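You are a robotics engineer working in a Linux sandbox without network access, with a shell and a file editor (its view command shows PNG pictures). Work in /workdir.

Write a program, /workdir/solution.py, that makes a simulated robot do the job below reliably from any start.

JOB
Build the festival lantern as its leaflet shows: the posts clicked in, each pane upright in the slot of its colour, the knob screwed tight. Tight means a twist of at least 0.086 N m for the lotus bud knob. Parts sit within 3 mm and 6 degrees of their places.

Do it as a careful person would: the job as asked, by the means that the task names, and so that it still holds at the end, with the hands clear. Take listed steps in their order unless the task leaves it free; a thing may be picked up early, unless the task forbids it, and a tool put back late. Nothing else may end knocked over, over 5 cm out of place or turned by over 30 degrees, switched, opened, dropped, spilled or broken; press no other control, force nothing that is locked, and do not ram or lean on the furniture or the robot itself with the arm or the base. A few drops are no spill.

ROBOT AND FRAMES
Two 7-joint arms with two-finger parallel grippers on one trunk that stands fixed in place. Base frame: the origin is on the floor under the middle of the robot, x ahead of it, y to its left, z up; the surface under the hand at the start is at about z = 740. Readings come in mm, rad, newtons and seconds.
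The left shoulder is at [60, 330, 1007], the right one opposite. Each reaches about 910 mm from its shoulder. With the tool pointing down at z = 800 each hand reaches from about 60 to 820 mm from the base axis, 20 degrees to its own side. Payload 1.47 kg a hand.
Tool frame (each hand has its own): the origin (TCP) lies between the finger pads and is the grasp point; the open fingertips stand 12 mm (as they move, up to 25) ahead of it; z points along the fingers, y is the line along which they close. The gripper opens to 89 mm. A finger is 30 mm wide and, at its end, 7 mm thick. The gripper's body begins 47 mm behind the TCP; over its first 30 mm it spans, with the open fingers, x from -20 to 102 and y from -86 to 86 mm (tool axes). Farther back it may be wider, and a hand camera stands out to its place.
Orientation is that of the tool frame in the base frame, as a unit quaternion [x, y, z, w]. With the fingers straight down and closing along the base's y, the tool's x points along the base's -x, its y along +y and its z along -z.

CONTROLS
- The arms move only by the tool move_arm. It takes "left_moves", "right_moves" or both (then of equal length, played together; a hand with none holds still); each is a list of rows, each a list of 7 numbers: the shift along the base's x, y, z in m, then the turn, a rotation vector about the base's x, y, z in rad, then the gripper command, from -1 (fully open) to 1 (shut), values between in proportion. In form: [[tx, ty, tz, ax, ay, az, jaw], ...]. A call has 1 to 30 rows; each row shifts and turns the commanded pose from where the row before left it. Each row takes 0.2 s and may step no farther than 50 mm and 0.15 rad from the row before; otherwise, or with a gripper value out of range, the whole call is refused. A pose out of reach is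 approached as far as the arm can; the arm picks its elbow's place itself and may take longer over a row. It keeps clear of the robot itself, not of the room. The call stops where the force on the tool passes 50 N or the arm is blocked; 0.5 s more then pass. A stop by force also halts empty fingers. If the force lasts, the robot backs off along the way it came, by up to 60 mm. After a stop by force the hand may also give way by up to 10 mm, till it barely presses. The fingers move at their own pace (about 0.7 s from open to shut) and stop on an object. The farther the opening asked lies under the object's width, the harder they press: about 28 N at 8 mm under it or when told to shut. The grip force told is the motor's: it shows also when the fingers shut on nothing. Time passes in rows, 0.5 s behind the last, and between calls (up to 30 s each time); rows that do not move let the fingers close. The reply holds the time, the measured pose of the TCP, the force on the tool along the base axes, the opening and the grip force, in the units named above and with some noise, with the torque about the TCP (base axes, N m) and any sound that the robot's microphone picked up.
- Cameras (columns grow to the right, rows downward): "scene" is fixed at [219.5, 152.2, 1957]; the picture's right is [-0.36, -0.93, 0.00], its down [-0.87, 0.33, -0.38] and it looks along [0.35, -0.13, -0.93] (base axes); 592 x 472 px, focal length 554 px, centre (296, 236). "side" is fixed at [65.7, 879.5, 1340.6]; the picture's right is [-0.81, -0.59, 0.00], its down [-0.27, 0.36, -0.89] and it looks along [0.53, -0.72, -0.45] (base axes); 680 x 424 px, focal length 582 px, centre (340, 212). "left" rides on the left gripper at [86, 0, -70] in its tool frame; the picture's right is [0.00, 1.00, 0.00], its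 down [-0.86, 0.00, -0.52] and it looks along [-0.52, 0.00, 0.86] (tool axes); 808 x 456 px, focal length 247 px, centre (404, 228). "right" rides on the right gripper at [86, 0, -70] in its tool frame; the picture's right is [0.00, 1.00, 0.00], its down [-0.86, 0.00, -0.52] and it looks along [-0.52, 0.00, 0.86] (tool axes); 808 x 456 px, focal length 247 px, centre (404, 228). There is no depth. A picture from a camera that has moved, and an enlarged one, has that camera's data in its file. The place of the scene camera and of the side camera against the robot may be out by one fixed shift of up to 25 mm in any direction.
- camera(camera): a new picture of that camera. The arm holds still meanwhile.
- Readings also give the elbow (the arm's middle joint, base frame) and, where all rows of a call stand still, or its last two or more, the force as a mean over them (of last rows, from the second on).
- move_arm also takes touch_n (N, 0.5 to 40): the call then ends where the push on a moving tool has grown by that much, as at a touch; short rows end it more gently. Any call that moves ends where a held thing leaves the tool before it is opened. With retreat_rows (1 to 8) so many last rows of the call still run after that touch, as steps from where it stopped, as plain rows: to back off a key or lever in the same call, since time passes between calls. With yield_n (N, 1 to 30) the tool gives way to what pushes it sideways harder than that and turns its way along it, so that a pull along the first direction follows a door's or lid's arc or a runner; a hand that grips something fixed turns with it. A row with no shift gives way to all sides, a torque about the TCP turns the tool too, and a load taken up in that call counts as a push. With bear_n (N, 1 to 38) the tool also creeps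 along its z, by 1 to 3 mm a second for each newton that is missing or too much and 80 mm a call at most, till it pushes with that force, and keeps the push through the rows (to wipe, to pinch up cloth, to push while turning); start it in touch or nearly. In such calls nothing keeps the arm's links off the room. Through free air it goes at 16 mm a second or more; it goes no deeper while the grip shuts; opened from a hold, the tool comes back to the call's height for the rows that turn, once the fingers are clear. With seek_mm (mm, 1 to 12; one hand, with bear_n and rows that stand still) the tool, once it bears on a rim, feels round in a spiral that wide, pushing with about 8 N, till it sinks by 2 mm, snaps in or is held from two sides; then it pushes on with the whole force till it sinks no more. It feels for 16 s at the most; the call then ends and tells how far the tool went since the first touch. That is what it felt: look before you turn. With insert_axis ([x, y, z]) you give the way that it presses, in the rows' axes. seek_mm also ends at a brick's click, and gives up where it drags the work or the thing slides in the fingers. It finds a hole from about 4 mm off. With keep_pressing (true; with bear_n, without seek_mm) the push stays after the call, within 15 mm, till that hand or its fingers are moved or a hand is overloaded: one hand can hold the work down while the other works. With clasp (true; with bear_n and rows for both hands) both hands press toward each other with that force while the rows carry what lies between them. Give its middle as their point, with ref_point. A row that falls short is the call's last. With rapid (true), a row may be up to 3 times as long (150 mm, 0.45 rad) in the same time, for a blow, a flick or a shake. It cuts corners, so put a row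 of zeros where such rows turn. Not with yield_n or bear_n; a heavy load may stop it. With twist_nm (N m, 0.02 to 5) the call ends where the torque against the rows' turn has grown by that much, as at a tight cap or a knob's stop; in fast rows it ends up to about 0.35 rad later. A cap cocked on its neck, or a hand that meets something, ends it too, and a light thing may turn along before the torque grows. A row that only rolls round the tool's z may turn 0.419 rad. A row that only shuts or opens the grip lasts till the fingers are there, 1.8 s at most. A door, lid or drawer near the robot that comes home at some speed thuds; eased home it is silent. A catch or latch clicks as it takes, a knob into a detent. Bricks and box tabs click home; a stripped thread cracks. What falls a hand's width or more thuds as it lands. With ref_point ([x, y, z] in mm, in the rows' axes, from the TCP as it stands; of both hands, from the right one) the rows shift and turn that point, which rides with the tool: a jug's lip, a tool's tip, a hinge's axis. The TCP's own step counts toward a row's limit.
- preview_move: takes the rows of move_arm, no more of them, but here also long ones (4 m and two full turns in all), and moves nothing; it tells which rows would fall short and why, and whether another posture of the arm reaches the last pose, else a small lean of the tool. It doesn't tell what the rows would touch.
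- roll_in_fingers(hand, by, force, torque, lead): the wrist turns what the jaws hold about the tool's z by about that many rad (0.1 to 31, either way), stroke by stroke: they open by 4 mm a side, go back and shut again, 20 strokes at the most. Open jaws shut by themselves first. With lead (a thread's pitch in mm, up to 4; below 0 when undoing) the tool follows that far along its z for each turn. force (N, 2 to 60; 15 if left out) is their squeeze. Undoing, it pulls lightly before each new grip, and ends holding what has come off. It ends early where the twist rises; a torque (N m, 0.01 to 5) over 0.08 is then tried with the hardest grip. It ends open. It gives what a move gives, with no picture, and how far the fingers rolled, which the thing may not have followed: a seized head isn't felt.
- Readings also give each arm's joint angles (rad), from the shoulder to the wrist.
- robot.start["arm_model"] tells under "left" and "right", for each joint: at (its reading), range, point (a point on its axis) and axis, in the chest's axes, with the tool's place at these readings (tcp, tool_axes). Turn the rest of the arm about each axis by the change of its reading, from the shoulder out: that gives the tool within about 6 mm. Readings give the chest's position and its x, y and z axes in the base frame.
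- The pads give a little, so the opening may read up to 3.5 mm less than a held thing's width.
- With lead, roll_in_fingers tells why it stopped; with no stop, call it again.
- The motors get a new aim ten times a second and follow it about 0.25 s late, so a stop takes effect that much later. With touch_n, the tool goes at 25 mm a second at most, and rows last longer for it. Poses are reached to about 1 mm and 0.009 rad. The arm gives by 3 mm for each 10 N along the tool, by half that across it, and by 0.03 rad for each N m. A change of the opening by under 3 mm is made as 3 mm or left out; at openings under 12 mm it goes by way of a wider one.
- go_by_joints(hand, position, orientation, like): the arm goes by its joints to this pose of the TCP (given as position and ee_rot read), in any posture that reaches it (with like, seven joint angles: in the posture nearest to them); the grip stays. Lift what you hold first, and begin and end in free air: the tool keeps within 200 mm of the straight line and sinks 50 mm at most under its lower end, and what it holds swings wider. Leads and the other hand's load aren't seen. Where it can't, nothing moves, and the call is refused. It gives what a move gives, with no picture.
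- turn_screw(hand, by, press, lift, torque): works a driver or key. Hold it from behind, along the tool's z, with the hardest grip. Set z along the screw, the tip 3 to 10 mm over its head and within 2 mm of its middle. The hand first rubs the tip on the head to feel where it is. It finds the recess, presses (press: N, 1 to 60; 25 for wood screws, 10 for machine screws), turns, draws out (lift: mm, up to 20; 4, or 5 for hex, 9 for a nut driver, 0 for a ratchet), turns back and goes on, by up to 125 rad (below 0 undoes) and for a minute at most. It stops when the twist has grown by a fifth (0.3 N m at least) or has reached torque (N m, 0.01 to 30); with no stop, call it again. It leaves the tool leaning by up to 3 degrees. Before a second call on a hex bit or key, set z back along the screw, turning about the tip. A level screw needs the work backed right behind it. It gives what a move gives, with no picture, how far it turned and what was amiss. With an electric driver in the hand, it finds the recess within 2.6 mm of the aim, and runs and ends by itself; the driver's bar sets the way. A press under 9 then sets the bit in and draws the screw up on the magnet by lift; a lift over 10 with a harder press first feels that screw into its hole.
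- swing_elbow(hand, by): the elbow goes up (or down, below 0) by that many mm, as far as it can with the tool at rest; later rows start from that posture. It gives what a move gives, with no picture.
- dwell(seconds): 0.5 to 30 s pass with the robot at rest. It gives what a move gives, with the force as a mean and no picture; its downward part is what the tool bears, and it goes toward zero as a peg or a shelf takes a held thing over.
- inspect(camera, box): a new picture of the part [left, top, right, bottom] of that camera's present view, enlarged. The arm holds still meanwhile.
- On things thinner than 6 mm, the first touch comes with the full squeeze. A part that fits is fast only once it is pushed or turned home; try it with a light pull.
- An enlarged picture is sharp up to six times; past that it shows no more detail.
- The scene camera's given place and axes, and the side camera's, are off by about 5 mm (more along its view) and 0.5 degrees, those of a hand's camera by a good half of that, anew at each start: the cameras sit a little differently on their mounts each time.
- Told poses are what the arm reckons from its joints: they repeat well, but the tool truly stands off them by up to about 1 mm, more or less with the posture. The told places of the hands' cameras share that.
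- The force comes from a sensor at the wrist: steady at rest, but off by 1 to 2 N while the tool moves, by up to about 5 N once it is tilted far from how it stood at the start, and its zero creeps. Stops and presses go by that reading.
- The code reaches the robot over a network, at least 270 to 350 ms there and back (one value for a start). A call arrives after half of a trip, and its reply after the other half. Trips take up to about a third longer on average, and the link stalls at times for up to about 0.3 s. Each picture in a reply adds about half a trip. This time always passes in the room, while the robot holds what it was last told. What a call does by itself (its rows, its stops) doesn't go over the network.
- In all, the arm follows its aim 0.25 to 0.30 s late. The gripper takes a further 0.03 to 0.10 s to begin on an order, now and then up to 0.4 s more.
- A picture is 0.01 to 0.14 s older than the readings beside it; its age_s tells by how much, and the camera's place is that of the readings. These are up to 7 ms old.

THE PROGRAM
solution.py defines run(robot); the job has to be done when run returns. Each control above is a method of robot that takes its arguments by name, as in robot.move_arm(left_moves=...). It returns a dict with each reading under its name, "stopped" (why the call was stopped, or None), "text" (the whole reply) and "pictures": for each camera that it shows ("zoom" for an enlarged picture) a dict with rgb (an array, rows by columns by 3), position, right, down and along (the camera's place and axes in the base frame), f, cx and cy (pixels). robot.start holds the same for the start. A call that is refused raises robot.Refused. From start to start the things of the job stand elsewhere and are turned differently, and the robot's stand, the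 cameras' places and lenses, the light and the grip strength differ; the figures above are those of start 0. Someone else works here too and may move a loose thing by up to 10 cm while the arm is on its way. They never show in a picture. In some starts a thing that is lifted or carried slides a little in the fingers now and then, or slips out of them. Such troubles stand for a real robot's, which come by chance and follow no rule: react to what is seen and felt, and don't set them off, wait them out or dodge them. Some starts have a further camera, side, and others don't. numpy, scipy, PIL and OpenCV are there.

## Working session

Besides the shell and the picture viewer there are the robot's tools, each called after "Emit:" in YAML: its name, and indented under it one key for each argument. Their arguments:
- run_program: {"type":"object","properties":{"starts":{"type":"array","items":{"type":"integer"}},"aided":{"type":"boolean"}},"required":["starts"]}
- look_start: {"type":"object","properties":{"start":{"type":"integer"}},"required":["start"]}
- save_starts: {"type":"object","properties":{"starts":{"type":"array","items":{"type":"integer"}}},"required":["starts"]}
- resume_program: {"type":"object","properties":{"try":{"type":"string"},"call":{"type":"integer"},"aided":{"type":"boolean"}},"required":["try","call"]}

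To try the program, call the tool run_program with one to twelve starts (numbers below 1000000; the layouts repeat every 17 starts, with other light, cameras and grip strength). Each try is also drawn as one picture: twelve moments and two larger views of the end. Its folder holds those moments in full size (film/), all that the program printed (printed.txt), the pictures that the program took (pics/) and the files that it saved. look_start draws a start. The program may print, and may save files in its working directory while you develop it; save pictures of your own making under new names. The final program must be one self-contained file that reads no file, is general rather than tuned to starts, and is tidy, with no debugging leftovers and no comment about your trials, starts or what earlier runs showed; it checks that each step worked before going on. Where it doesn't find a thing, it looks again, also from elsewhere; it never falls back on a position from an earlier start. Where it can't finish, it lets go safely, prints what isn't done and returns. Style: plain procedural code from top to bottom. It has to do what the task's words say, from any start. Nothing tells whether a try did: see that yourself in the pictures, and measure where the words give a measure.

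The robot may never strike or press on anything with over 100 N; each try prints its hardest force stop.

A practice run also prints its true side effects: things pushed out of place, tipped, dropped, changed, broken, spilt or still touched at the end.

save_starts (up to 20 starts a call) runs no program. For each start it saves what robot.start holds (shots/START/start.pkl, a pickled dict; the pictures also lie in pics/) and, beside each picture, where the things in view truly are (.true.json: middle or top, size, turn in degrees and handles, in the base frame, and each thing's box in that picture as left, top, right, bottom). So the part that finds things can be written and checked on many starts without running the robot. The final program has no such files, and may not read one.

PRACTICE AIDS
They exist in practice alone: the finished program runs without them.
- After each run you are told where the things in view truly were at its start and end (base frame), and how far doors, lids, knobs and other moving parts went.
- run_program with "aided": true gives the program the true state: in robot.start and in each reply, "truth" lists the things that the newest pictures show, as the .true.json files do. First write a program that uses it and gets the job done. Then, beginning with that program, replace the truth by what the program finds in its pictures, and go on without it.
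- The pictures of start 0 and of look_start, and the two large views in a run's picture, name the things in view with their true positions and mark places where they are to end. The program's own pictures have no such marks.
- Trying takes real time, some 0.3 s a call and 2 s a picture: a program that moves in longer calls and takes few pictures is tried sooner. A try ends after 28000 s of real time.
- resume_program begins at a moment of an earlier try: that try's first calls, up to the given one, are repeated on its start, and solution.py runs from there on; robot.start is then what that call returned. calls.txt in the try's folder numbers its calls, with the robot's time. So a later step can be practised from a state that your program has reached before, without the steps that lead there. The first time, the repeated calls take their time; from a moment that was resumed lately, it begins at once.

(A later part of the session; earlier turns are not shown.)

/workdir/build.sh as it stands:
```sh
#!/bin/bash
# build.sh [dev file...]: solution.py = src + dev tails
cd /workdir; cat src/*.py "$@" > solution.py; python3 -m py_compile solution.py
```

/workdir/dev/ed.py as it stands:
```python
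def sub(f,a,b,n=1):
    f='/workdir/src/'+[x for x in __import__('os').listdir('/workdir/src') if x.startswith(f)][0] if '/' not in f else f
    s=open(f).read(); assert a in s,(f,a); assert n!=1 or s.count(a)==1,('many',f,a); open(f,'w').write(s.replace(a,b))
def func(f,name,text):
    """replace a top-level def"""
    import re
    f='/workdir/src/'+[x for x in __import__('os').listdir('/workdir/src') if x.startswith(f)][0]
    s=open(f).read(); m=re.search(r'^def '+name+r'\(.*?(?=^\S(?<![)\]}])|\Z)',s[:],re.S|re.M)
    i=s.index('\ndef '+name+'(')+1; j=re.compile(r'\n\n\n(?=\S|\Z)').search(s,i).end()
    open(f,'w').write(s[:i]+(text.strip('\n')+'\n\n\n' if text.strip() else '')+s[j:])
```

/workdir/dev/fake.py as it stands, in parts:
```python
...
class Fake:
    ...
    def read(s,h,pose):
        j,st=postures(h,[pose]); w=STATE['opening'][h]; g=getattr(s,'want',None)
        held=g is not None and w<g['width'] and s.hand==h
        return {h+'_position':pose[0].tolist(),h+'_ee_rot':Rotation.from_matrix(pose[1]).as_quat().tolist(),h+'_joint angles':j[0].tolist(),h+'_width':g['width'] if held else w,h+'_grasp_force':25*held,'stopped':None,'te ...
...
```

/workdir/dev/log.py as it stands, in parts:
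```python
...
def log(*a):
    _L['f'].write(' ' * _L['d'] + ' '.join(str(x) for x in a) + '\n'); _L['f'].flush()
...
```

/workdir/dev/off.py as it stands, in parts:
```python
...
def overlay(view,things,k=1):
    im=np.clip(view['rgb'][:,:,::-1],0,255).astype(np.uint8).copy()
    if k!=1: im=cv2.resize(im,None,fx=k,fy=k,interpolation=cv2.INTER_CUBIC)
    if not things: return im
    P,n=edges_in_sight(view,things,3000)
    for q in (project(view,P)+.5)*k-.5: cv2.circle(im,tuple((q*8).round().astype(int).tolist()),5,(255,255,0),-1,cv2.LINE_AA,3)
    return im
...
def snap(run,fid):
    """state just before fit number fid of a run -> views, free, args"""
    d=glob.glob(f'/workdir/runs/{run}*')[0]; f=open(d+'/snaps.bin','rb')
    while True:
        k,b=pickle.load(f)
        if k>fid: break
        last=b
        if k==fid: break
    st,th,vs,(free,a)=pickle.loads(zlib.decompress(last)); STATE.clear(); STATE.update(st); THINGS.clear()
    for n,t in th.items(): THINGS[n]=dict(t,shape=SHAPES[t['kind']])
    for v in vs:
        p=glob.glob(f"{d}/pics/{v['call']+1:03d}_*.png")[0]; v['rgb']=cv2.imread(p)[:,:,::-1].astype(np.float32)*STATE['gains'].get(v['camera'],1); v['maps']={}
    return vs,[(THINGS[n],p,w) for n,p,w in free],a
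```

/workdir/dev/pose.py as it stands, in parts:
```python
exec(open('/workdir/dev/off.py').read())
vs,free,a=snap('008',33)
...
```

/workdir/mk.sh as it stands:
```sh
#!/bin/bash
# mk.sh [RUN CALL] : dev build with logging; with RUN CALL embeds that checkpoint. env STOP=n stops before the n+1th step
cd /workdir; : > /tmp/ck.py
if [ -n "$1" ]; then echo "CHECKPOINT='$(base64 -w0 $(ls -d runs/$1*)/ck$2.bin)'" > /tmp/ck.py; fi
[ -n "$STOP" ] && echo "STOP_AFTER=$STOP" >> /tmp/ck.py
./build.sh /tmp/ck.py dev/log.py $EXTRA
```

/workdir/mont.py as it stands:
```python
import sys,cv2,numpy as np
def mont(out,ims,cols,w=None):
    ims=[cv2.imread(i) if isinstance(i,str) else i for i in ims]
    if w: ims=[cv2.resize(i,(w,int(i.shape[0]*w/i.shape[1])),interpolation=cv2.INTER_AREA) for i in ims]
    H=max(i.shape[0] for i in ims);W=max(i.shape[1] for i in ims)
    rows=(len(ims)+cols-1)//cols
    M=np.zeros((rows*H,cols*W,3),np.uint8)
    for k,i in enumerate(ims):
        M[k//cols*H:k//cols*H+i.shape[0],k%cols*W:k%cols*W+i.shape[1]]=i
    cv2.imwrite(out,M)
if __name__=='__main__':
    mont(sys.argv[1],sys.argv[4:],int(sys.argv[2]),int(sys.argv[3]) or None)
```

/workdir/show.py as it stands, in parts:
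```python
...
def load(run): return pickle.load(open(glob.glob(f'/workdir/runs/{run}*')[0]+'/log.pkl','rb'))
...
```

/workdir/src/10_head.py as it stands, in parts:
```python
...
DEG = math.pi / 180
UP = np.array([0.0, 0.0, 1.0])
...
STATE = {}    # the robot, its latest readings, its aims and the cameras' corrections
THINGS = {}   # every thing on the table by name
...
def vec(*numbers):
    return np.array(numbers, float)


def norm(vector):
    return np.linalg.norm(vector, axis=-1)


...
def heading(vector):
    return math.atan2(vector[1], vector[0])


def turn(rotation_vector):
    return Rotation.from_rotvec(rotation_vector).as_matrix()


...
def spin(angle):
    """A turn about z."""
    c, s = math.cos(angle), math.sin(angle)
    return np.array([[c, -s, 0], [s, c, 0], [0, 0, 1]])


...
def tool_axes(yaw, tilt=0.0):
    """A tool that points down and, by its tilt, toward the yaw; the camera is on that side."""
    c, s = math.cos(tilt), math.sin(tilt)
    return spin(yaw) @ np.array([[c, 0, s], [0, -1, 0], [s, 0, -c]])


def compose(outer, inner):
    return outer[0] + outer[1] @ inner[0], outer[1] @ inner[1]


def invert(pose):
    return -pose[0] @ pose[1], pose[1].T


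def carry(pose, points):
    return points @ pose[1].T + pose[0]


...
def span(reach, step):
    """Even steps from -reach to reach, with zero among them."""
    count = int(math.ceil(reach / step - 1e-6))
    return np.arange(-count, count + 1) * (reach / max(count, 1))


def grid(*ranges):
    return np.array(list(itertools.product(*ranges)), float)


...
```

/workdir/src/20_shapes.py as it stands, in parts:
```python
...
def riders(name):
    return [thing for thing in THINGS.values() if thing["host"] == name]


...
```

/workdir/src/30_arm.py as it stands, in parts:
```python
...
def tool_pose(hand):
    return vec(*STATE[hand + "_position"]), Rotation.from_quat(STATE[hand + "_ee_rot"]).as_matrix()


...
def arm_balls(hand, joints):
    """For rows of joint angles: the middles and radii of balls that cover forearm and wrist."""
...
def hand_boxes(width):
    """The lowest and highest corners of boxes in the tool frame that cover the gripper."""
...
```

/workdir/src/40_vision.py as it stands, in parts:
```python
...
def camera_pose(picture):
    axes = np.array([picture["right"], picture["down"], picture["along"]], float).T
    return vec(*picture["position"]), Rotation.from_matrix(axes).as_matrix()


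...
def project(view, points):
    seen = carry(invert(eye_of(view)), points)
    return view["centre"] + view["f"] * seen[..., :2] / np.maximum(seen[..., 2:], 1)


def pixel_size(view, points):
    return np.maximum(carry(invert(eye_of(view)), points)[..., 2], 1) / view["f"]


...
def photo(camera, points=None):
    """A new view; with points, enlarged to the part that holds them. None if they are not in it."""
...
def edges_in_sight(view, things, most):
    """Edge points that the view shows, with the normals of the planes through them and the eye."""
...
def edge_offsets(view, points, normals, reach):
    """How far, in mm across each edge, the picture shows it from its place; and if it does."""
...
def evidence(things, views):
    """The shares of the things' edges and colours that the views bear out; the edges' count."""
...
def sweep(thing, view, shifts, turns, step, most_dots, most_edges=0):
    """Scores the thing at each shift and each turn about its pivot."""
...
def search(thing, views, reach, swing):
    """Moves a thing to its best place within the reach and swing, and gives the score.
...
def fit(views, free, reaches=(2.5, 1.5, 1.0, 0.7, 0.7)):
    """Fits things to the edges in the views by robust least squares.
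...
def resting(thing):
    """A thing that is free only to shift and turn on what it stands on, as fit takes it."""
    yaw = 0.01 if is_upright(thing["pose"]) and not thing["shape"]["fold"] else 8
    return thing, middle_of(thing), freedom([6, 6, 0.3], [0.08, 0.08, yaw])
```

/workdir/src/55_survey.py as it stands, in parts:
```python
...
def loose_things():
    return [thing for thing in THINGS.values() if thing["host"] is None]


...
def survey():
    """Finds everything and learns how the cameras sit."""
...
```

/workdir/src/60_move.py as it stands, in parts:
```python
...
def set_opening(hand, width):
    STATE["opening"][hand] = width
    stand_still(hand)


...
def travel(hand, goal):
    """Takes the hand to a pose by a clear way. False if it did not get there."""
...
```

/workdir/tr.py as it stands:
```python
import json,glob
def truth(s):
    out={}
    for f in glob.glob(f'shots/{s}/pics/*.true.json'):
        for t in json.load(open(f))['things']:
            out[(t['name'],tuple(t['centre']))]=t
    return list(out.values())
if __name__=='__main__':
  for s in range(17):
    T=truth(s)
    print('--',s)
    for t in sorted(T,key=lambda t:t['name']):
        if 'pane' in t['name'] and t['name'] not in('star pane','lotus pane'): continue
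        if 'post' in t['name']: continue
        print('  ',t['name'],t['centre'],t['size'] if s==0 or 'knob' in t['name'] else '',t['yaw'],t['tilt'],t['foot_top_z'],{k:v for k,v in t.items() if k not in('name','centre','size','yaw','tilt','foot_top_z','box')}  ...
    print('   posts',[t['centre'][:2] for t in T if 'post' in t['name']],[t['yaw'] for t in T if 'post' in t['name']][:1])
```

```bash
cd /workdir && cat > lg.sh <<'E'
#!/bin/bash
# lg.sh RUN FROM TO : compact log between call numbers
awk -v a="#$2 " -v b="#$3 " 'index($0,a){p=1} p; index($0,b){exit}' /workdir/runs/$1*/log.txt | grep -v "travel\|fit \[[0-9]*\] scene\|^ *[<>] find_lost\|^ *> \(find_again\|let_go\|plan_move\|take\|look_at\)\|^ *< \(find_again\|let_go\) True" | sed 's/stopped in row \([0-9]*\)[^:]*: \(.\{30\}\).*/STOP\1 \2/; s/{.touch_n.: \([0-9]*\)}/T\1/; s/^ *//; s/  */ /g; s/\[ /[/g' | cut -c1-${W:-125}
E
chmod +x lg.sh; ./lg.sh 009 405 470; grep -n "scene frame" runs/009_start6/log.txt | awk '{print $1,$5,$6,$7,$8}' | uniq -f1 | tr '\n' ' ' | cut -c1-700
```

```text
#405 t666 l20 [543.5 320.9 929.2] F [0.5 -0.2 0.5] w 88.8 0.1 
< watch True 
fit [179, 180, 181] right pane 2 [516.8 92.4 907.4] yaw 162.1 z [0.1 -0.4] moved [-1.9 -0. 0.9] 0.6deg ev 0.98 0.64 472
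fit [179, 180, 181] right base [497.2 26.2 740.1] yaw -18.6 z [-0. -0.1] moved [-0.1 0.3 0.1] 0.1deg ev 0.94 0.62 1200
< look_at_joint True 
> insert pane 2 @base 0.00 [left]
#409 t670 r1 [520.8 92.7 1020.2] F [0.3 0.7 -0.8] w 5.0 26.2 
#410 t676 r4 T5 [521. 91.5 890.4] F [0.3 0.6 -0.4] w 5.0 26.1 
fit [182, 183, 184] right pane 2 [518.6 91.3 777.3] yaw 161.6 z [0.2 -0.1] moved [-0.5 -0.4 -0.3] 0.3deg ev 0.97 0.38 315
fit [182, 183, 184] right base [496.7 25.9 739.9] yaw -18.7 z [-0. -0.2] moved [-0.5 -0.3 -0.1] 0.2deg ev 0.94 0.67 972
< look_at_joint True 
> enter pane 2 @base 0.00 [0. 0. 0.]
#414 t679 r1 [520.8 91.7 888.8] F [-0.1 0.9 0.1] w 5.0 26.6 
#415 t680 r1 [519.9 91.3 886. ] F [0.1 0.6 -0.6] w 5.0 27.1 
#416 t681 r1 [521.4 91.7 886.6] F [0.3 0.9 -0.6] w 5.0 27.0 
#417 t682 r1 [521.6 91.4 885.6] F [0.1 0.8 -0.5] w 5.0 26.1 
#418 t683 r1 [519.4 91.7 885. ] F [0. 0.7 -0.6] w 5.0 26.2 
#419 t684 r1 [521.4 91.7 885.2] F [-0.1 0.7 -0.7] w 5.0 26.3 
#420 t685 r1 [520.9 91.8 883.1] F [0. 0.8 -0.7] w 5.0 26.1 
#421 t686 r1 [520.5 91.9 882.1] F [0.2 0.7 -0.7] w 5.0 26.8 
#422 t688 r1 [521.1 90.7 880.9] F [-0.1 0.6 -0.6] w 5.0 26.0 
< enter True 
> lower pane 2 @base
#423 t690 r7 T3 [521. 90.8 871.5] F [0. 1. -0.2] w 5.0 26.1 STOP7 the force on the tool changed 
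< lower True 
< insert True 
< put True (2s)
> release pane 2 @base right
#424 t692 r1 [521. 90.8 871.4] F [0.1 0.7 -0.5] w 16.8 0.0 
#425 t693 r2 [520.3 91. 936.5] F [0.3 0.8 -0.7] w 16.8 0.1 
> sits_right pane 2 right
fit [185, 186] right base [497. 26. 739.8] yaw -18.6 z [-0.1 -0.2] moved [0.2 0. -0.1] 0.1deg ev 0.94 0.66 711
fit [185, 186] right pane 2 [520.6 92.4 758.3] yaw 161.8 z [-2.4 -6.8] moved [1.7 0.9 0.2] 0.9deg ev 0.99 0.51 414
< sits_right True 
< release True 
< bring True (4s)
CHECKPOINT 427 straighten pane 2
> straighten pane 2
> grasp pane 2 left grip0/5 3.14
#428 t699 r19 [329.6 -570.5 1070. ] F [-0.1 0.7 -0.4] w 16.8 0.1 
#429 t703 l14 [513.2 70.9 934.5] F [0. -0.2 0.1] w 16.8 0.0 
fit [187] left base [496.7 26.6 739.9] yaw -18.6 z [-0. -0.1] moved [-0.3 -0.4 -0.1] 0.1deg ev 0.88 0.72 400
fit [188] left pane 2 [520.5 92.9 758.3] yaw 161.1 z [-2.4 -6.6] moved [0.1 -0.2 -0. ] 0.7deg ev 0.97 0.78 171
< look_at True 
#431 t705 l1 [513.3 73.3 930.3] F [0.1 -0.4 0.2] w 16.8 0.0 
#432 t708 l2 T6 [516.1 80.5 870.8] F [0.2 -0.2 0.5] w 16.8 0.1 
#433 t710 l1 [515.5 79.9 871.3] F [0.3 -1.3 0.2] w 5.0 26.3 
< grasp True 
#434 t711 l2 T8 [520.6 92.6 871.8] F [-0.4 -1.6 0.3] w 5.0 26.4 
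#435 t712 l1 T8 [520.4 93.3 872.8] F [-0.4 -2.2 -0.2] w 5.0 26.6 
#436 t713 l1 T8 [520.5 92.7 872.1] F [-0.4 -2. 0.9] w 5.0 26.1 
> release pane 2 @base left
#437 t715 l1 [520.3 92.5 871.9] F [0.2 -0.5 0.4] w 16.8 0.0 
#438 t716 l2 [519. 93.6 937.2] F [0.3 -0.3 0.1] w 16.8 0.0 
> sits_right pane 2 left
fit [189, 190] left base [496.6 26.5 739.9] yaw -18.7 z [-0.1 -0.1] moved [-0.1 -0. -0.1] 0.1deg ev 0.93 0.68 796
fit [189, 190] left pane 2 [519.3 92.3 758. ] yaw 161.6 z [0.3 0.8] moved [0.5 0.1 -0.1] 0.3deg ev 0.99 0.61 361
< sits_right True 
< release True 
< straighten True 
CHECKPOINT 440 bring pane 4
> bring pane 4 [@base]
> find rack view:scene [620.6 -156. 750.8] 140
< find True 
< plan_move [@base right grip0/5 3.14 0.00] 
> grasp pane 4 right grip0/5 3.14
#443 t724 l15 [330.5 570.6 1068.6] F [0.2 -0.6 0.1] w 16.8 0.1 
#444 t725 l1 [330.1 569.5 1070.1] F [0.3 -0.5 0.3] w 16.8 0.1 
#445 t731 r23 [633.8 -153.7 924.4] F [-0.4 1. -0.6] w 16.8 0.2 
fit [197] right rack [621.4 -155.9 739.9] yaw -75.3 z [-0. 0.] moved [-0.1 0.1 -0.1] 0.0deg ev 0.88 0.38 366
fit [198] right pane 4 [639. -151.5 746. ] yaw -75.6 z [-5.2 -1.4] moved [1.6 1. 0. ] 1.7deg ev 0.96 0.69 266
< look_at True 
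#447 t733 r1 [622.7 -156.1 918.7] F [-0.1 1. -0.2] w 16.8 0.1 
#448 t736 r2 T6 [626.7 -154.5 883.6] F [0.2 0.8 0.3] w 16.8 0.0 STOP2 the force on the tool changed 
#449 t737 r1 [626.7 -154.4 883.6] F [0.2 0.9 -0.3] w 16.8 0.0 
#450 t738 r2 [620.9 -156. 948.5] F [0. 0.9 -0.2] w 16.8 0.0 
< grasp False 
< take False 
< plan_move [@base right grip0/5 3.14 0.00] 
> grasp pane 4 right grip0/5 3.14
#452 t741 r2 [622.4 -156.2 923.4] F [-0.1 0.8 -0.3] w 16.8 0.0 
fit [203] right rack [621.3 -155.6 739.9] yaw -75.4 z [0. 0.] moved [-0.1 0.3 -0.1] 0.1deg ev 0.89 0.37 371
fit [204] right pane 4 [638.6 -151. 745.9] yaw -75.7 z [-5. -1.3] moved [-0.3 0.2 0. ] 0.2deg ev 1.00 0.76 259
< look_at True 
#454 t744 r1 [623.4 -155.4 919.2] F [0. 0.8 -0.2] w 16.8 0.1 
#455 t746 r2 T6 [627.2 -153.7 883.7] F [-0.4 1.5 1.3] w 16.8 0.1 STOP2 the force on the tool changed 
#456 t747 r1 [627.2 -153.8 883.8] F [-0.2 1. 1. ] w 16.8 0.0 
#457 t749 r2 [620.8 -155.3 947.3] F [0.4 0.5 -0.6] w 16.8 0.1 
< grasp False 
< take False 
< plan_move [@base right grip0/5 3.14 0.00] 
> grasp pane 4 right grip0/5 3.14
#459 t751 r2 [622.7 -154.9 923.2] F [-0.1 1. 0.1] w 16.8 0.0 
fit [209] right rack [621.2 -155.6 739.8] yaw -75.3 z [-0. 0.] moved [-0.1 -0. -0.2] 0.1deg ev 0.93 0.37 373
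fit [210] right pane 4 [638.3 -151.1 745.9] yaw -76.1 z [-5. -1.3] moved [-0.2 -0.1 -0. ] 0.5deg ev 0.91 0.76 258
< look_at True 
#461 t754 r1 [623.7 -155.2 919.2] F [-0.2 0.8 0.3] w 16.8 0.0 
#462 t756 r2 T6 [626.8 -154. 883.7] F [0. 0.4 0.9] w 16.8 0.1 STOP2 the force on the tool changed 
#463 t758 r1 [625.7 -154.1 883.5] F [-0.2 1. 0.2] w 16.8 0.0 
#464 t759 r2 [620.2 -155.1 948.2] F [0. 0.6 -0.3] w 16.8 0.0 
< grasp False 
< take False 
< plan_move [@base right grip0/5 3.14 0.00] 
> grasp pane 4 right grip0/5 3.14
#466 t762 r2 [621.7 -155.4 922.9] F [0.2 0.7 -0.3] w 16.8 0.0 
fit [215] right rack [621.4 -155.7 739.9] yaw -75.4 z [-0. 0.] moved [0.2 -0.1 -0.1] 0.1deg ev 0.83 0.37 369
fit [216] right pane 4 [638.5 -151.3 745.9] yaw -76.0 z [-4.9 -1.3] moved [-0. -0.1 0. ] 0.2deg ev 0.96 0.75 254
< look_at True 
#468 t764 r1 [624.1 -155.1 919.1] F [-0.2 0.6 -0.1] w 16.8 0.0 
#469 t766 r2 T6 [626.2 -154.9 890. ] F [0. 1. 0.2] w 16.8 0.1 STOP2 the force on the tool changed 
#470 t767 r1 [626.2 -154.9 890. ] F [-0.1 0.7 0.1] w 16.8 0.0 
16: frame [613. 506.6 740.1] 93: frame [604.6 500.1 740. 113: frame [604.7 500.3 740. 246: frame [601.4 503.8 740. 248: frame [657.6 559.1 740. 330: frame [657. 558.7 740. 369: frame [657.1 558.7 740. 378: frame [657.2 558.8 740. 562: frame [657.1 558.8 740. 649: frame [657.2 559. 740. 734: frame [657.1 558.8 740. 913: frame [657. 558.6 740. 1030: frame [657.2 558.9 740. 1064: frame [657.1 558.8 740. 1118: frame [657.2 558.9 740. 1145: frame [657.1 558.8 740. 
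```

```bash
cd /workdir && python3 - <<'E'
from tr import truth
print({s:[t['tilt'] for t in truth(s) if 'pane' in t['name'] and t['tilt']] for s in range(17)})
E
grep -n "rack \[" runs/009_start6/log.txt | awk '{print $1,$4,$6,$7,$8}' | head -24 | tr '\n' ';'; echo; sed -n '150,248p' runs/009_start6/log.txt | grep "#\|watch\|CHECK" | cut -c1-100 | grep -v " [lr]1 "; ./lg.sh 009 390 405
```

```text
{0: [], 1: [], 2: [], 3: [], 4: [], 5: [], 6: [], 7: [], 8: [], 9: [], 10: [], 11: [], 12: [], 13: [], 14: [], 15: [], 16: []}
19: scene [ 625.5 -149.6;94: scene [ 618.3 -156.1;100: scene [ 619.1 -155.9;101: side [ 616.9 -151.7;114: scene [ 622.2 -155.1;166: scene [ 622.1 -155.;250: scene [ 622.1 -155.;331: scene [ 622.1 -154.9;370: scene [ 622. -154.9;379: scene [ 622. -154.8;479: scene [ 622.2 -155.1;563: scene [ 622.3 -155.2;650: scene [ 622. -155.;735: scene [ 622.1 -154.9;828: scene [ 622.1 -155.;914: scene [ 622.1 -155.;931: right [ 620.5 -156.;1031: scene [ 623. -154.6;1033: scene [ 621.7 -153.5;1050: right [ 621.4 -155.9;1077: right [ 621.3 -155.6;1104: right [ 621.2 -155.6;1131: right [ 621.4 -155.7;1158: right [ 621.3 -155.9;
    #55 t128  l2  [367.2 624.8 825.1] F [-0.2 -0.4  0.5] w 43.9 0.1  
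CHECKPOINT 55 bring lamp
    #57 t136  l30  [517.3 351.7 831.3] F [ 0.1 -0.6  0.3] w 47.9 0.1  
    #58 t138  l3  [527.5 333.5 832.3] F [-0.1 -0.5  0.5] w 47.9 0.0  
   #61 t143  l2 {'touch_n': 6} [564.9 325.  780. ] F [ 0.1 -0.4  0.1] w 47.9 0.1  
   #64 t149  l13  [586.7  56.4 824.1] F [0.  0.  0.1] w 29.0 22.3  
  > watch right lamp @base
    #65 t153  r14  [ 645.9 -164.4 1020.6] F [ 0.4  0.3 -0.2] w 88.8 0.1  
  < watch True 
    #88 t177  l4 {'touch_n': 3} [588.3  57.3 798. ] F [ 0.1 -0.5  0.8] w 29.0 22.1 stopped in row 4 
   #90 t180  l2  [556.2  77.1 850.7] F [ 0.  -0.1  0.1] w 47.5 0.0  
CHECKPOINT 92 bring drum
```

```bash
cd /workdir && R=runs/009_start6; ./lg.sh 009 391 404 | head -30; sed -n '100,104p;114p;931,933p' $R/log.txt | cut -c1-140; ls $R/film | tr '\n' ' '; python3 mont.py v/a.png 2 700 $R/f0198.jpg $R/f0178.jpg
```

```text
  fit [19] scene rack [ 619.1 -155.9  740.2] yaw -75.3 z [ 0. -0.] moved [1.7 1.  0. ] 0.1deg ev 0.89 0.46 309
  fit [20] side rack [ 616.9 -151.7  740.2] yaw -76.5 z [ 0.1 -0. ] moved [-2.1  4.3  0. ] 1.1deg ev 0.63 0.53 383
  fit [21, 22] scene pane 1 [ 533.4 -171.7  746.4] yaw -75.9 z [-0.3  0. ] moved [1.5 0.5 0. ] 1.0deg ev 0.61 0.59 346
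  fit [21, 22] scene pane 2 [ 566.5 -162.3  746.3] yaw -76.0 z [ 0.2 -0.5] moved [ 0.6  1.7 -0.1] 0.8deg ev 0.63 0.55 322
  fit [23] scene base [588.4  56.6 740. ] yaw -17.8 z [-0.  0.] moved [-0.3 -0.   0. ] 0.0deg ev 0.95 0.78 400
  fit [28] scene rack [ 622.2 -155.1  740. ] yaw -75.4 z [0. 0.] moved [ 1.3  0.6 -0. ] 0.7deg ev 0.60 0.27 328
     fit [177] right rack [ 620.5 -156.   739.8] yaw -75.4 z [0.1 0.1] moved [ 0.3  0.  -0.2] 0.1deg ev 0.70 0.30 300
    < find_again True 
    fit [178] right pane 2 [ 570.8 -166.2  745.8] yaw -75.2 z [-2.6 -0.8] moved [ 0.5  1.4 -0. ] 0.5deg ev 0.60 0.55 222
00_0s.png 01_73s.png 02_144s.png 03_214s.png 04_365s.png 05_503s.png 06_666s.png 07_769s.png 08_980s.png 09_1041s.png 10_1124s.png 11_1167s.png 
```

View /workdir/v/a.png

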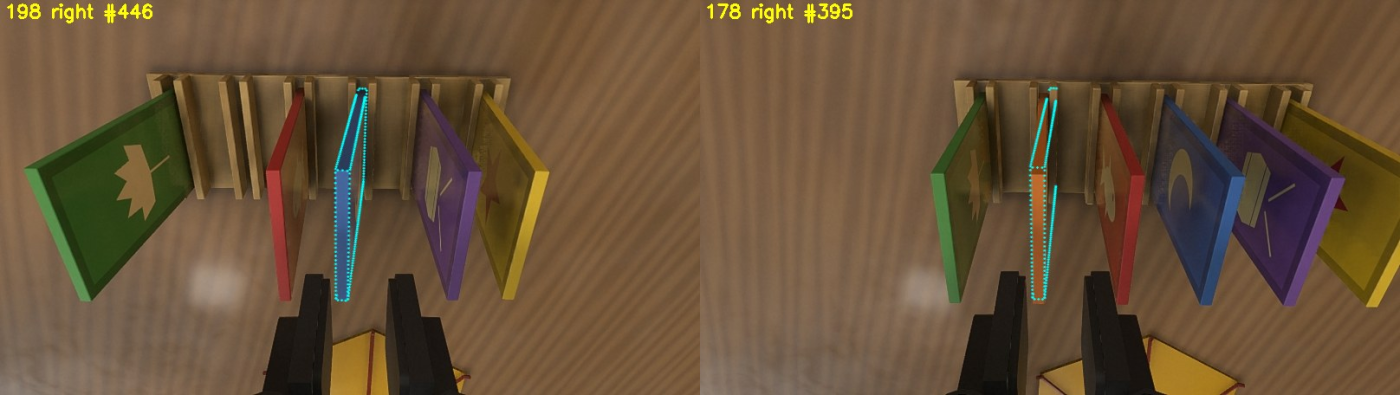

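```bash
cd /workdir && cat > /tmp/t.py <<'E'
exec(open('/workdir/dev/off.py').read())
ims=[]
for run,k in (('009',177),('009',197),('008',263)):
    vs,free,a=snap(run,k); r=THINGS['rack']; v=vs[0]
    ps=riders('rack')
    for p in ps: p['host']='x'
    sh=np.outer(span(12,1),r['pose'][1][:,1]); print(r['pose'][0],(sweep(r,v,sh,[0*UP],1.0,150,250)[0]*100).round().astype(int))
    search(r,[v],10,0.08); fit([v],[resting(r)]); print(r['pose'][0],heading(r['pose'][1][:,0])/DEG,evidence([r],[v]))
    P,n=edges_in_sight(v,[r],5000); o,seen=edge_offsets(v,P,n,1.0); L=carry(invert(r['pose']),P); nl=n@r['pose'][1]
    m=seen&(np.abs(L[:,2]-22)<.1); y=(L[:,1]+87.5+17.5)%35-17.5
    for yy in (-7.6,-3.6,3.6,7.6):
        q=m&(np.abs(y-yy)<.1); print('   ',yy,q.sum(),np.median(o[q]/nl[q,1]).round(2),end='')
    print(); ims.append(overlay(v,[r]))
f=cv2.imread('runs/009_start6/film/02_144s.png'); print(f.shape); ims[2]=cv2.resize(f,(808,int(808*f.shape[0]/f.shape[1])))
mont('v/a.png',[ims[0],ims[2]],2,760)
E
python3 /tmp/t.py
```

```text
Traceback (most recent call last):
  File "/tmp/t.py", line 4, in <module>
    vs,free,a=snap(run,k); r=THINGS['rack']; v=vs[0]
              ~~~~^^^^^^^
  File "<string>", line 46, in snap
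IndexError: list index out of range
```

```bash
cd /workdir && ls runs/009_start6/pics | wc -l; ls runs/009_start6/pics | sed -n '1,12p' | tr '\n' ' '; ls runs/009_start6/pics | tail -4; du -sh runs/009_start6
```

```text
492
000_left.json 000_left.png 000_right.json 000_right.png 000_scene.json 000_scene.png 000_side.json 000_side.png 004_scene.json 004_scene.png 005_zoom.json 005_zoom.png 840_zoom.json
840_zoom.png
841_side.json
841_side.png
127M	runs/009_start6
```

```bash
cd /workdir && cat runs/009_start6/pics/005_zoom.json | cut -c1-400; echo; python3 - <<'E'
exec(open('/workdir/dev/ed.py').read())
sub('/workdir/dev/off.py','''        p=glob.glob(f"{d}/pics/{v['call']+1:03d}_*.png")[0]; ''','''        js=[(abs(int(os.path.basename(j).split('_')[0])-v['call']*1.03),j) for j in glob.glob(d+'/pics/*.json') if (lambda c:abs(c['f']-v['f'])<.06 and norm(vec(*c['position'])-v['told'][0])<.11 and abs(c['cx']-.5-v['centre'][0])<.11)(json.load(open(j)))]
        p=min(js)[1][:-4]+'png'; ''')
E
python3 /tmp/t.py
```

```text
{"position": [330.8, -50.8, 1969.1], "right": [0.111, -0.9938, 0.0], "down": [-0.9554, -0.1067, -0.2754], "along": [0.2737, 0.0306, -0.9613], "f": 1445.2, "cx": 658.3, "cy": 602.2, "age_s": 0.104}

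[ 620.19 -156.06  740.  ] [28 30 33 39 46 39 40 49 72 59 42 41 52 48 49 44 39 33 35 39 38 31 32 33 32]
[ 616.39 -156.24  739.85] -75.46569678995081 (np.float64(0.847457627118644), np.float64(0.3280611400203458), 295)
    -7.6 144 -0.1    -3.6 130 0.09    3.6 21 -0.21    7.6 68 0.22
[ 621.54 -156.02  740.  ] [34 39 30 31 34 38 39 45 52 43 39 51 76 52 42 44 52 40 39 44 42 38 39 45 37]
[ 621.5  -155.92  739.95] -75.18657444523315 (np.float64(0.8849315068493151), np.float64(0.37472590734250844), 365)
    -7.6 132 -0.17    -3.6 103 0.09    3.6 117 -0.31    7.6 147 0.19Traceback (most recent call last):
  File "/tmp/t.py", line 7, in <module>
    sh=np.outer(span(12,1),r['pose'][1][:,1]); print(r['pose'][0],(sweep(r,v,sh,[0*UP],1.0,150,250)[0]*100).round().astype(int))
                                                                   ~~~~~^^^^^^^^^^^^^^^^^^^^^^^^^^^
  File "<string>", line 786, in sweep
  File "<string>", line 659, in dots_in_sight
  File "<string>", line 602, in in_sight
AttributeError: 'list' object has no attribute 'values'
```

```bash
cd /workdir && cat > /tmp/t.py <<'E'
exec(open('/workdir/dev/off.py').read())
vs,free,a=snap('009',28)
for t in loose_things(): print(t['name'],t['pose'][0],t['lost'])
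E
python3 /tmp/t.py; ./lg.sh 009 40 64 | grep "#" | cut -c1-70; python3 mont.py v/a.png 2 600 runs/009_start6/film/01_73s.png runs/009_start6/film/02_144s.png
```

```text
leaflet [865.67 305.14 739.92] False
base [588.36  56.59 740.04] False
roof [ 716.68 -410.76  740.2 ] False
frame [604.9  499.28 740.14] False
rack [ 620.94 -155.67  740.  ] False
block [680.69 269.32 740.12] False
drum [777.33 -38.02 740.13] False
lamp [565.61 324.46 740.01] False
knob [771.2   74.87 751.99] False
```

```bash
cd /workdir && sed -i 's|^awk .* /workdir/runs|awk -v a=$2 -v b=$3 '"'"'match($0,/#[0-9]+ t/){n=substr($0,RSTART+1,RLENGTH-3)+0} n>b{exit} n>=a'"'"' /workdir/runs|' lg.sh; ./lg.sh 009 40 64 | grep "#" | cut -c1-70
```

```text
#41 t96 l19 [700.6 26. 805.1] F [0.2 -0.4 0.6] w 44.6 0.1 
#43 t98 l1 [704.2 30.2 801.9] F [-0.1 -1. 0.8] w 44.6 0.0 
#44 t102 l2 T6 [746.7 58.6 770.1] F [-0.3 -0.7 0.9] w 44.6 0.0 
#45 t103 l1 T6 [746.5 58.6 770.2] F [0.2 -0.1 4.3] w 44.6 0.1 
#46 t104 l1 T6 [746.4 58.8 770.2] F [1.6 -0.3 5.4] w 44.6 0.1 
#47 t105 l1 T6 [746.5 58.6 770. ] F [0.6 1. 6.7] w 44.6 0.2 
#48 t107 l1 [746.7 58.2 770.3] F [0.3 0.9 7.6] w 26.7 24.9 
#49 t108 l1 T15 [744. 57.4 776.2] F [-0.1 -0.4 0.4] w 26.7 24.6 
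#50 t116 l30 [529.7 395.3 950. ] F [0. -0.2 0.3] w 26.7 24.9 
#51 t121 l22 [396.1 606.5 785.6] F [0. -0.2 0.5] w 26.7 24.6 
#52 t122 l1 [395.9 608.7 787.2] F [-0.2 -0.5 0.3] w 26.7 24.3 
#53 t125 l10 T3 [395.4 608.6 769.6] F [0.1 -0.8 1.9] w 26.7 24.7 
#54 t126 l1 [395.5 608.4 768.9] F [0.2 -0.2 0.8] w 43.9 0.1 
#55 t128 l2 [367.2 624.8 825.1] F [-0.2 -0.4 0.5] w 43.9 0.1 
#57 t136 l30 [517.3 351.7 831.3] F [0.1 -0.6 0.3] w 47.9 0.1 
#58 t138 l3 [527.5 333.5 832.3] F [-0.1 -0.5 0.5] w 47.9 0.0 
#60 t140 l1 [530.9 334.5 828.2] F [0. -0.1 -0.1] w 47.9 0.1 
#61 t143 l2 T6 [564.9 325. 780. ] F [0.1 -0.4 0.1] w 47.9 0.1 
#62 t144 l1 [564.8 325. 780. ] F [0.3 -0.4 0.1] w 29.0 22.0 
#63 t146 l1 T15 [564.7 325.5 791.9] F [0.4 -0.4 0.2] w 29.0 22.3 
#64 t149 l13 [586.7 56.4 824.1] F [0. 0. 0.1] w 29.0 22.3 
```

View /workdir/v/a.png

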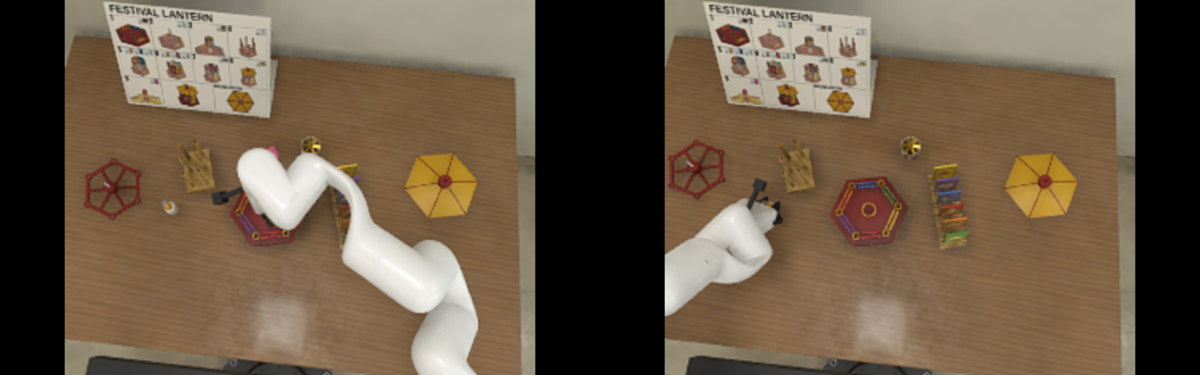

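```bash
cd /workdir && cat > dev/x1.py <<'E'
def build():
    survey()
    for k,(roll,w) in enumerate(((0,44.6),(math.pi/2,44.6),(math.pi/2,12))):
        STATE['opening']['left']=w
        travel('left',(vec(450,100,900),tool_axes(-roll)))
        if k==0: travel('right',(vec(450,-270,1010),turn(vec(1.2,0,0))@tool_axes(0)@spin(-0.0)))
        set_opening('left',w)
        for cam in ('right','side'):
            v=photo(cam,carry(tool_pose('left'),grid((-60,120),(-90,90),(-300,30))))
            im=np.clip(v['rgb'][:,:,::-1]*1.3,0,255).astype(np.uint8).copy()
            for lo,hi in hand_boxes(w):
                c=project(v,carry(tool_pose('left'),grid(*zip(lo,hi)))); cv2.polylines(im,[cv2.convexHull(c.round().astype(np.int32))],True,(0,255,255),1)
            m,r=arm_balls('left',np.array([STATE['left_joint angles']]))
            for p,rr in zip(m[0],r): cv2.circle(im,tuple(project(v,p).round().astype(int).tolist()),int(rr/pixel_size(v,p)),(255,255,0),1)
            cv2.imwrite(f'g{k}{cam}.png',im)
E
EXTRA=dev/x1.py ./mk.sh 009 39
```

```text
(no output)
```

Emit:
resume_program:
  try: "009_start6"
  call: 39

```text
start 6: the program ran to its end; ended at 114 s after 16 calls; force stops 0; side effects: none; picture: runs/010_start6/film.png
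truly, at the start (base frame, mm): lantern base middle [589.0, 57.0, 756.0], turned -78.0 degrees; lantern lamp middle [566.0, 324.0, 790.0], turned 18.0 degrees; shadow drum middle [776.0, -39.0, 768.0], turned 29.0 degrees; carp pane middle [600.0, -161.0, 805.0], turned -75.0 degrees; star pane middle [702.0, -134.0, 805.0], turned -75.0 degrees; lotus pane middle [532.0, -178.0, 805.0], turned -75.0 degrees; moon pane middle [634.0, -152.0, 805.0], turned -75.0 degrees; hare pane middle [566.0, -170.0, 805.0], turned -75.0 degrees; drum pane middle [668.0, -143.0, 805.0], turned -75.0 degrees; top frame middle [606.0, 500.0, 772.0], turned 131.0 degrees; lantern roof middle [717.0, -413.0, 762.0], turned -78.0 degrees; lantern post middle [637.0, 274.0, 813.0], turned -72.0 degrees; lantern post middle [675.0, 286.0, 813.0], turned -72.0 degrees; lantern post middle [713.0, 299.0, 813.0], turned -72.0 degrees; lantern post middle [649.0, 236.0, 813.0], turned -72.0 degrees; lantern post middle [687.0, 248.0, 813.0], turned -72.0 degrees
truly, at the end (base frame, mm): lantern base middle [589.0, 57.0, 756.0], turned -78.0 degrees; lantern lamp middle [566.0, 324.0, 790.0], turned 18.0 degrees; shadow drum middle [776.0, -39.0, 768.0], turned 29.0 degrees; carp pane middle [600.0, -161.0, 805.0], turned -75.0 degrees; star pane middle [702.0, -134.0, 805.0], turned -75.0 degrees; lotus pane middle [532.0, -178.0, 805.0], turned -75.0 degrees; moon pane middle [634.0, -152.0, 805.0], turned -75.0 degrees; hare pane middle [566.0, -170.0, 805.0], turned -75.0 degrees; drum pane middle [668.0, -143.0, 805.0], turned -75.0 degrees; top frame middle [606.0, 500.0, 772.0], turned 131.0 degrees; lantern roof middle [717.0, -413.0, 762.0], turned -78.0 degrees; lantern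 post middle [637.0, 274.0, 813.0], turned -72.0 degrees; lantern post middle [675.0, 286.0, 813.0], turned -72.0 degrees; lantern post middle [713.0, 299.0, 813.0], turned -72.0 degrees; lantern post middle [649.0, 236.0, 813.0], turned -72.0 degrees; lantern post middle [687.0, 248.0, 813.0], turned -72.0 degrees
The lantern is built.
cpu 1s calls 55 time 113
```

```bash
cd /workdir && R=runs/010_start6; python3 - <<'E'
import cv2,numpy as np
ims=[cv2.imread(f'/workdir/runs/010_start6/g{k}.png') for k in ('0right','1right','0side','2right')]
print([i.shape for i in ims]); ims=[cv2.resize(i,(int(i.shape[1]*620/i.shape[0]),620),interpolation=cv2.INTER_CUBIC) for i in ims]
cv2.imwrite('/workdir/v/a.png',np.hstack(ims))
E
```

```text
[(456, 808, 3), (456, 808, 3), (424, 680, 3), (456, 808, 3)]
```

```bash
cd /workdir && python3 mont.py v/a.png 2 760 runs/010_start6/g0right.png runs/010_start6/g1right.png runs/010_start6/g0side.png runs/010_start6/g2right.png
```

```text
(no output)
```

View /workdir/v/a.png

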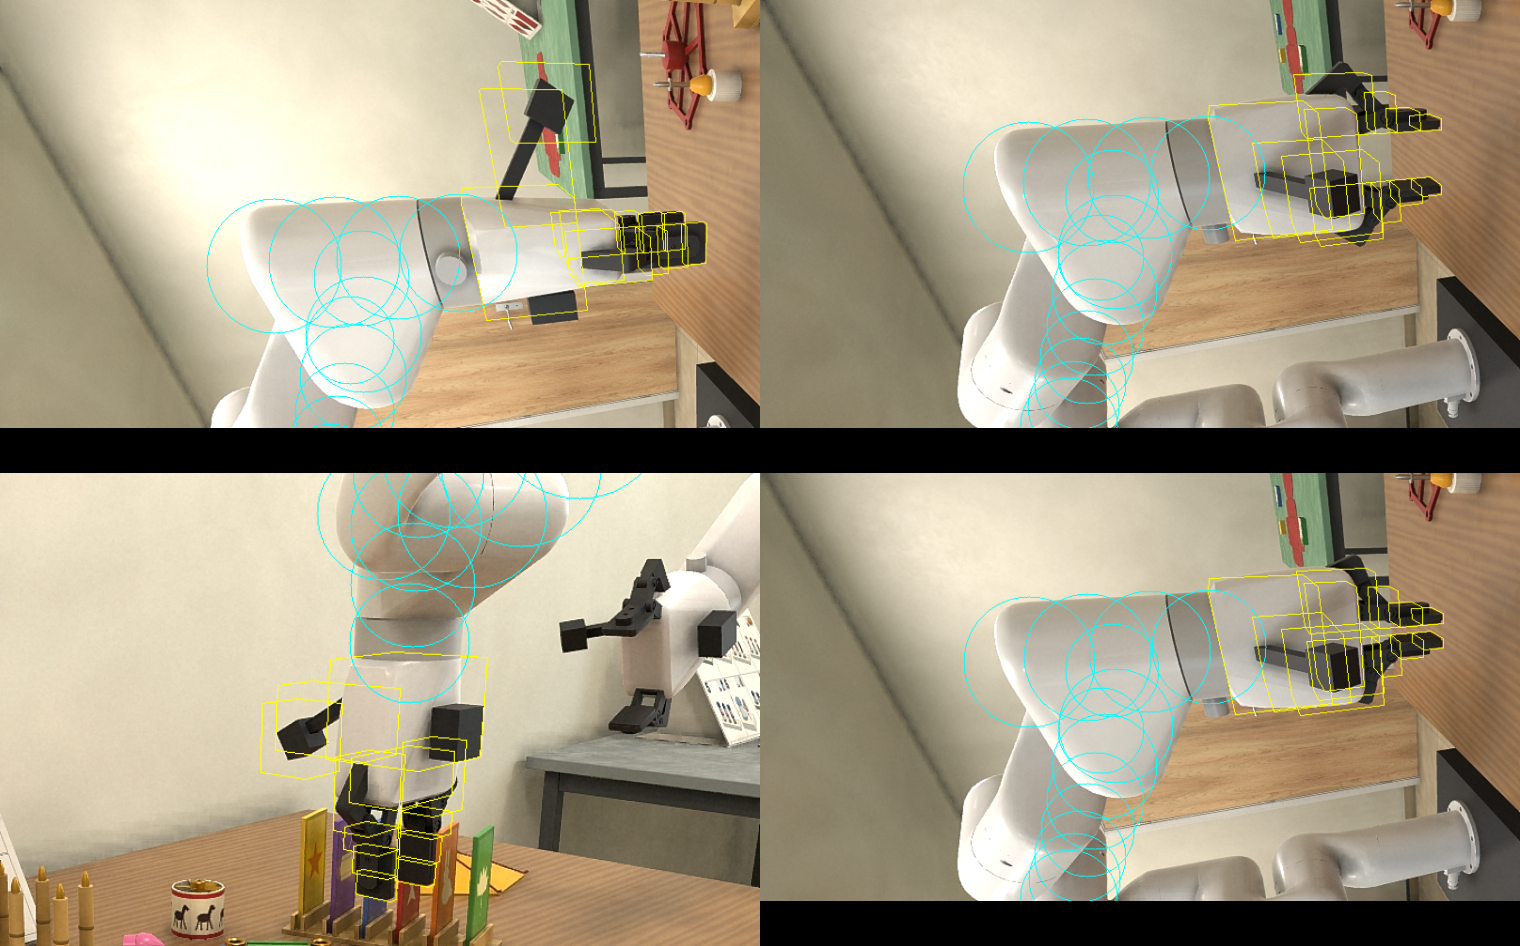

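```bash
cd /workdir && cat > /tmp/t.py <<'E'
exec(open('/workdir/dev/off.py').read())
vs,free,a=snap('009',28)
js=sorted(glob.glob('runs/010_start6/pics/*zoom.json'))[-6:]
tools=[(vec(450,100,900),tool_axes(-r)) for r in (0,math.pi/2,math.pi/2)]
def back(j,cam,tool,px,axis,val):
    c=json.load(open(j)); e=compose(camera_pose(c),STATE['mounts'][cam]); e=compose(invert(tool),e)
    d=e[1]@vec((px[0]-c['cx'])/c['f'],(px[1]-c['cy'])/c['f'],1); return (e[0]+d*(val-e[0][axis])/d[axis]).round()
k=808/760
for px in ((528,296),(574,290),(578,318),(533,324),(505,302)): print('block',back(js[0],'right',tools[0],np.multiply(px,k),1,14),back(js[0],'right',tools[0],np.multiply(px,k),1,-14))
for px in ((535,80),(573,99),(563,130),(526,112),(497,196),(512,198),(475,232),(480,288),(615,280)): print('cam',back(js[0],'right',tools[0],np.multiply(px,k),1,0))
for px in ((1341,62),(1357,75),(1325,70),(1310,88),(1362,244),(1372,232),(1345,232),(1380,100),(1440,120)): print('kn44',back(js[2],'right',tools[1],np.multiply((px[0]-760,px[1]),k),0,8))
for px in ((1352,560),(1365,572),(1335,563),(1370,703),(1380,690)): print('kn12',back(js[4],'right',tools[2],np.multiply((px[0]-760,px[1]-473),k),0,8))
k=680/760
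for px in ((431,708),(481,706),(481,755),(433,762),(455,703),(466,710)): print('side',back(js[1],'side',tools[0],np.multiply((px[0],px[1]-473),k),0,-46))
E
python3 /tmp/t.py | tr '\n' ';'
```

```text
block [ -31.   14. -119.] [ -39.  -14. -118.];block [-30.  14. -84.] [-38. -14. -80.];block [-53.  14. -83.] [-62. -14. -80.];block [ -53.   14. -119.] [ -63.  -14. -117.];block [ -34.   14. -136.] [ -42.  -14. -136.];cam [109.   0. -90.];cam [ 98.   0. -66.];cam [ 79.   0. -75.];cam [ 90.   0. -99.];cam [  39.    0. -128.];cam [  37.    0. -118.];cam [  15.    0. -147.];cam [ -25.    0. -152.];cam [-29.   0. -47.];kn44 [  8. -72. -53.];kn44 [  8. -63. -42.];kn44 [  8. -67. -65.];kn44 [  8. -55. -77.];kn44 [  8.  68. -48.];kn44 [  8.  59. -39.];kn44 [  8.  56. -62.];kn44 [  8. -45. -25.];kn44 [  8. -29.  25.];kn12 [  8. -54. -46.];kn12 [  8. -46. -37.];kn12 [  8. -53. -59.];kn12 [  8.  57. -40.];kn12 [  8.  47. -31.];side [ -46.  -45. -124.];side [ -46.   23. -119.];side [-46.  28. -83.];side [-46. -38. -86.];side [ -46.  -14. -124.];side [ -46.    2. -118.];
```

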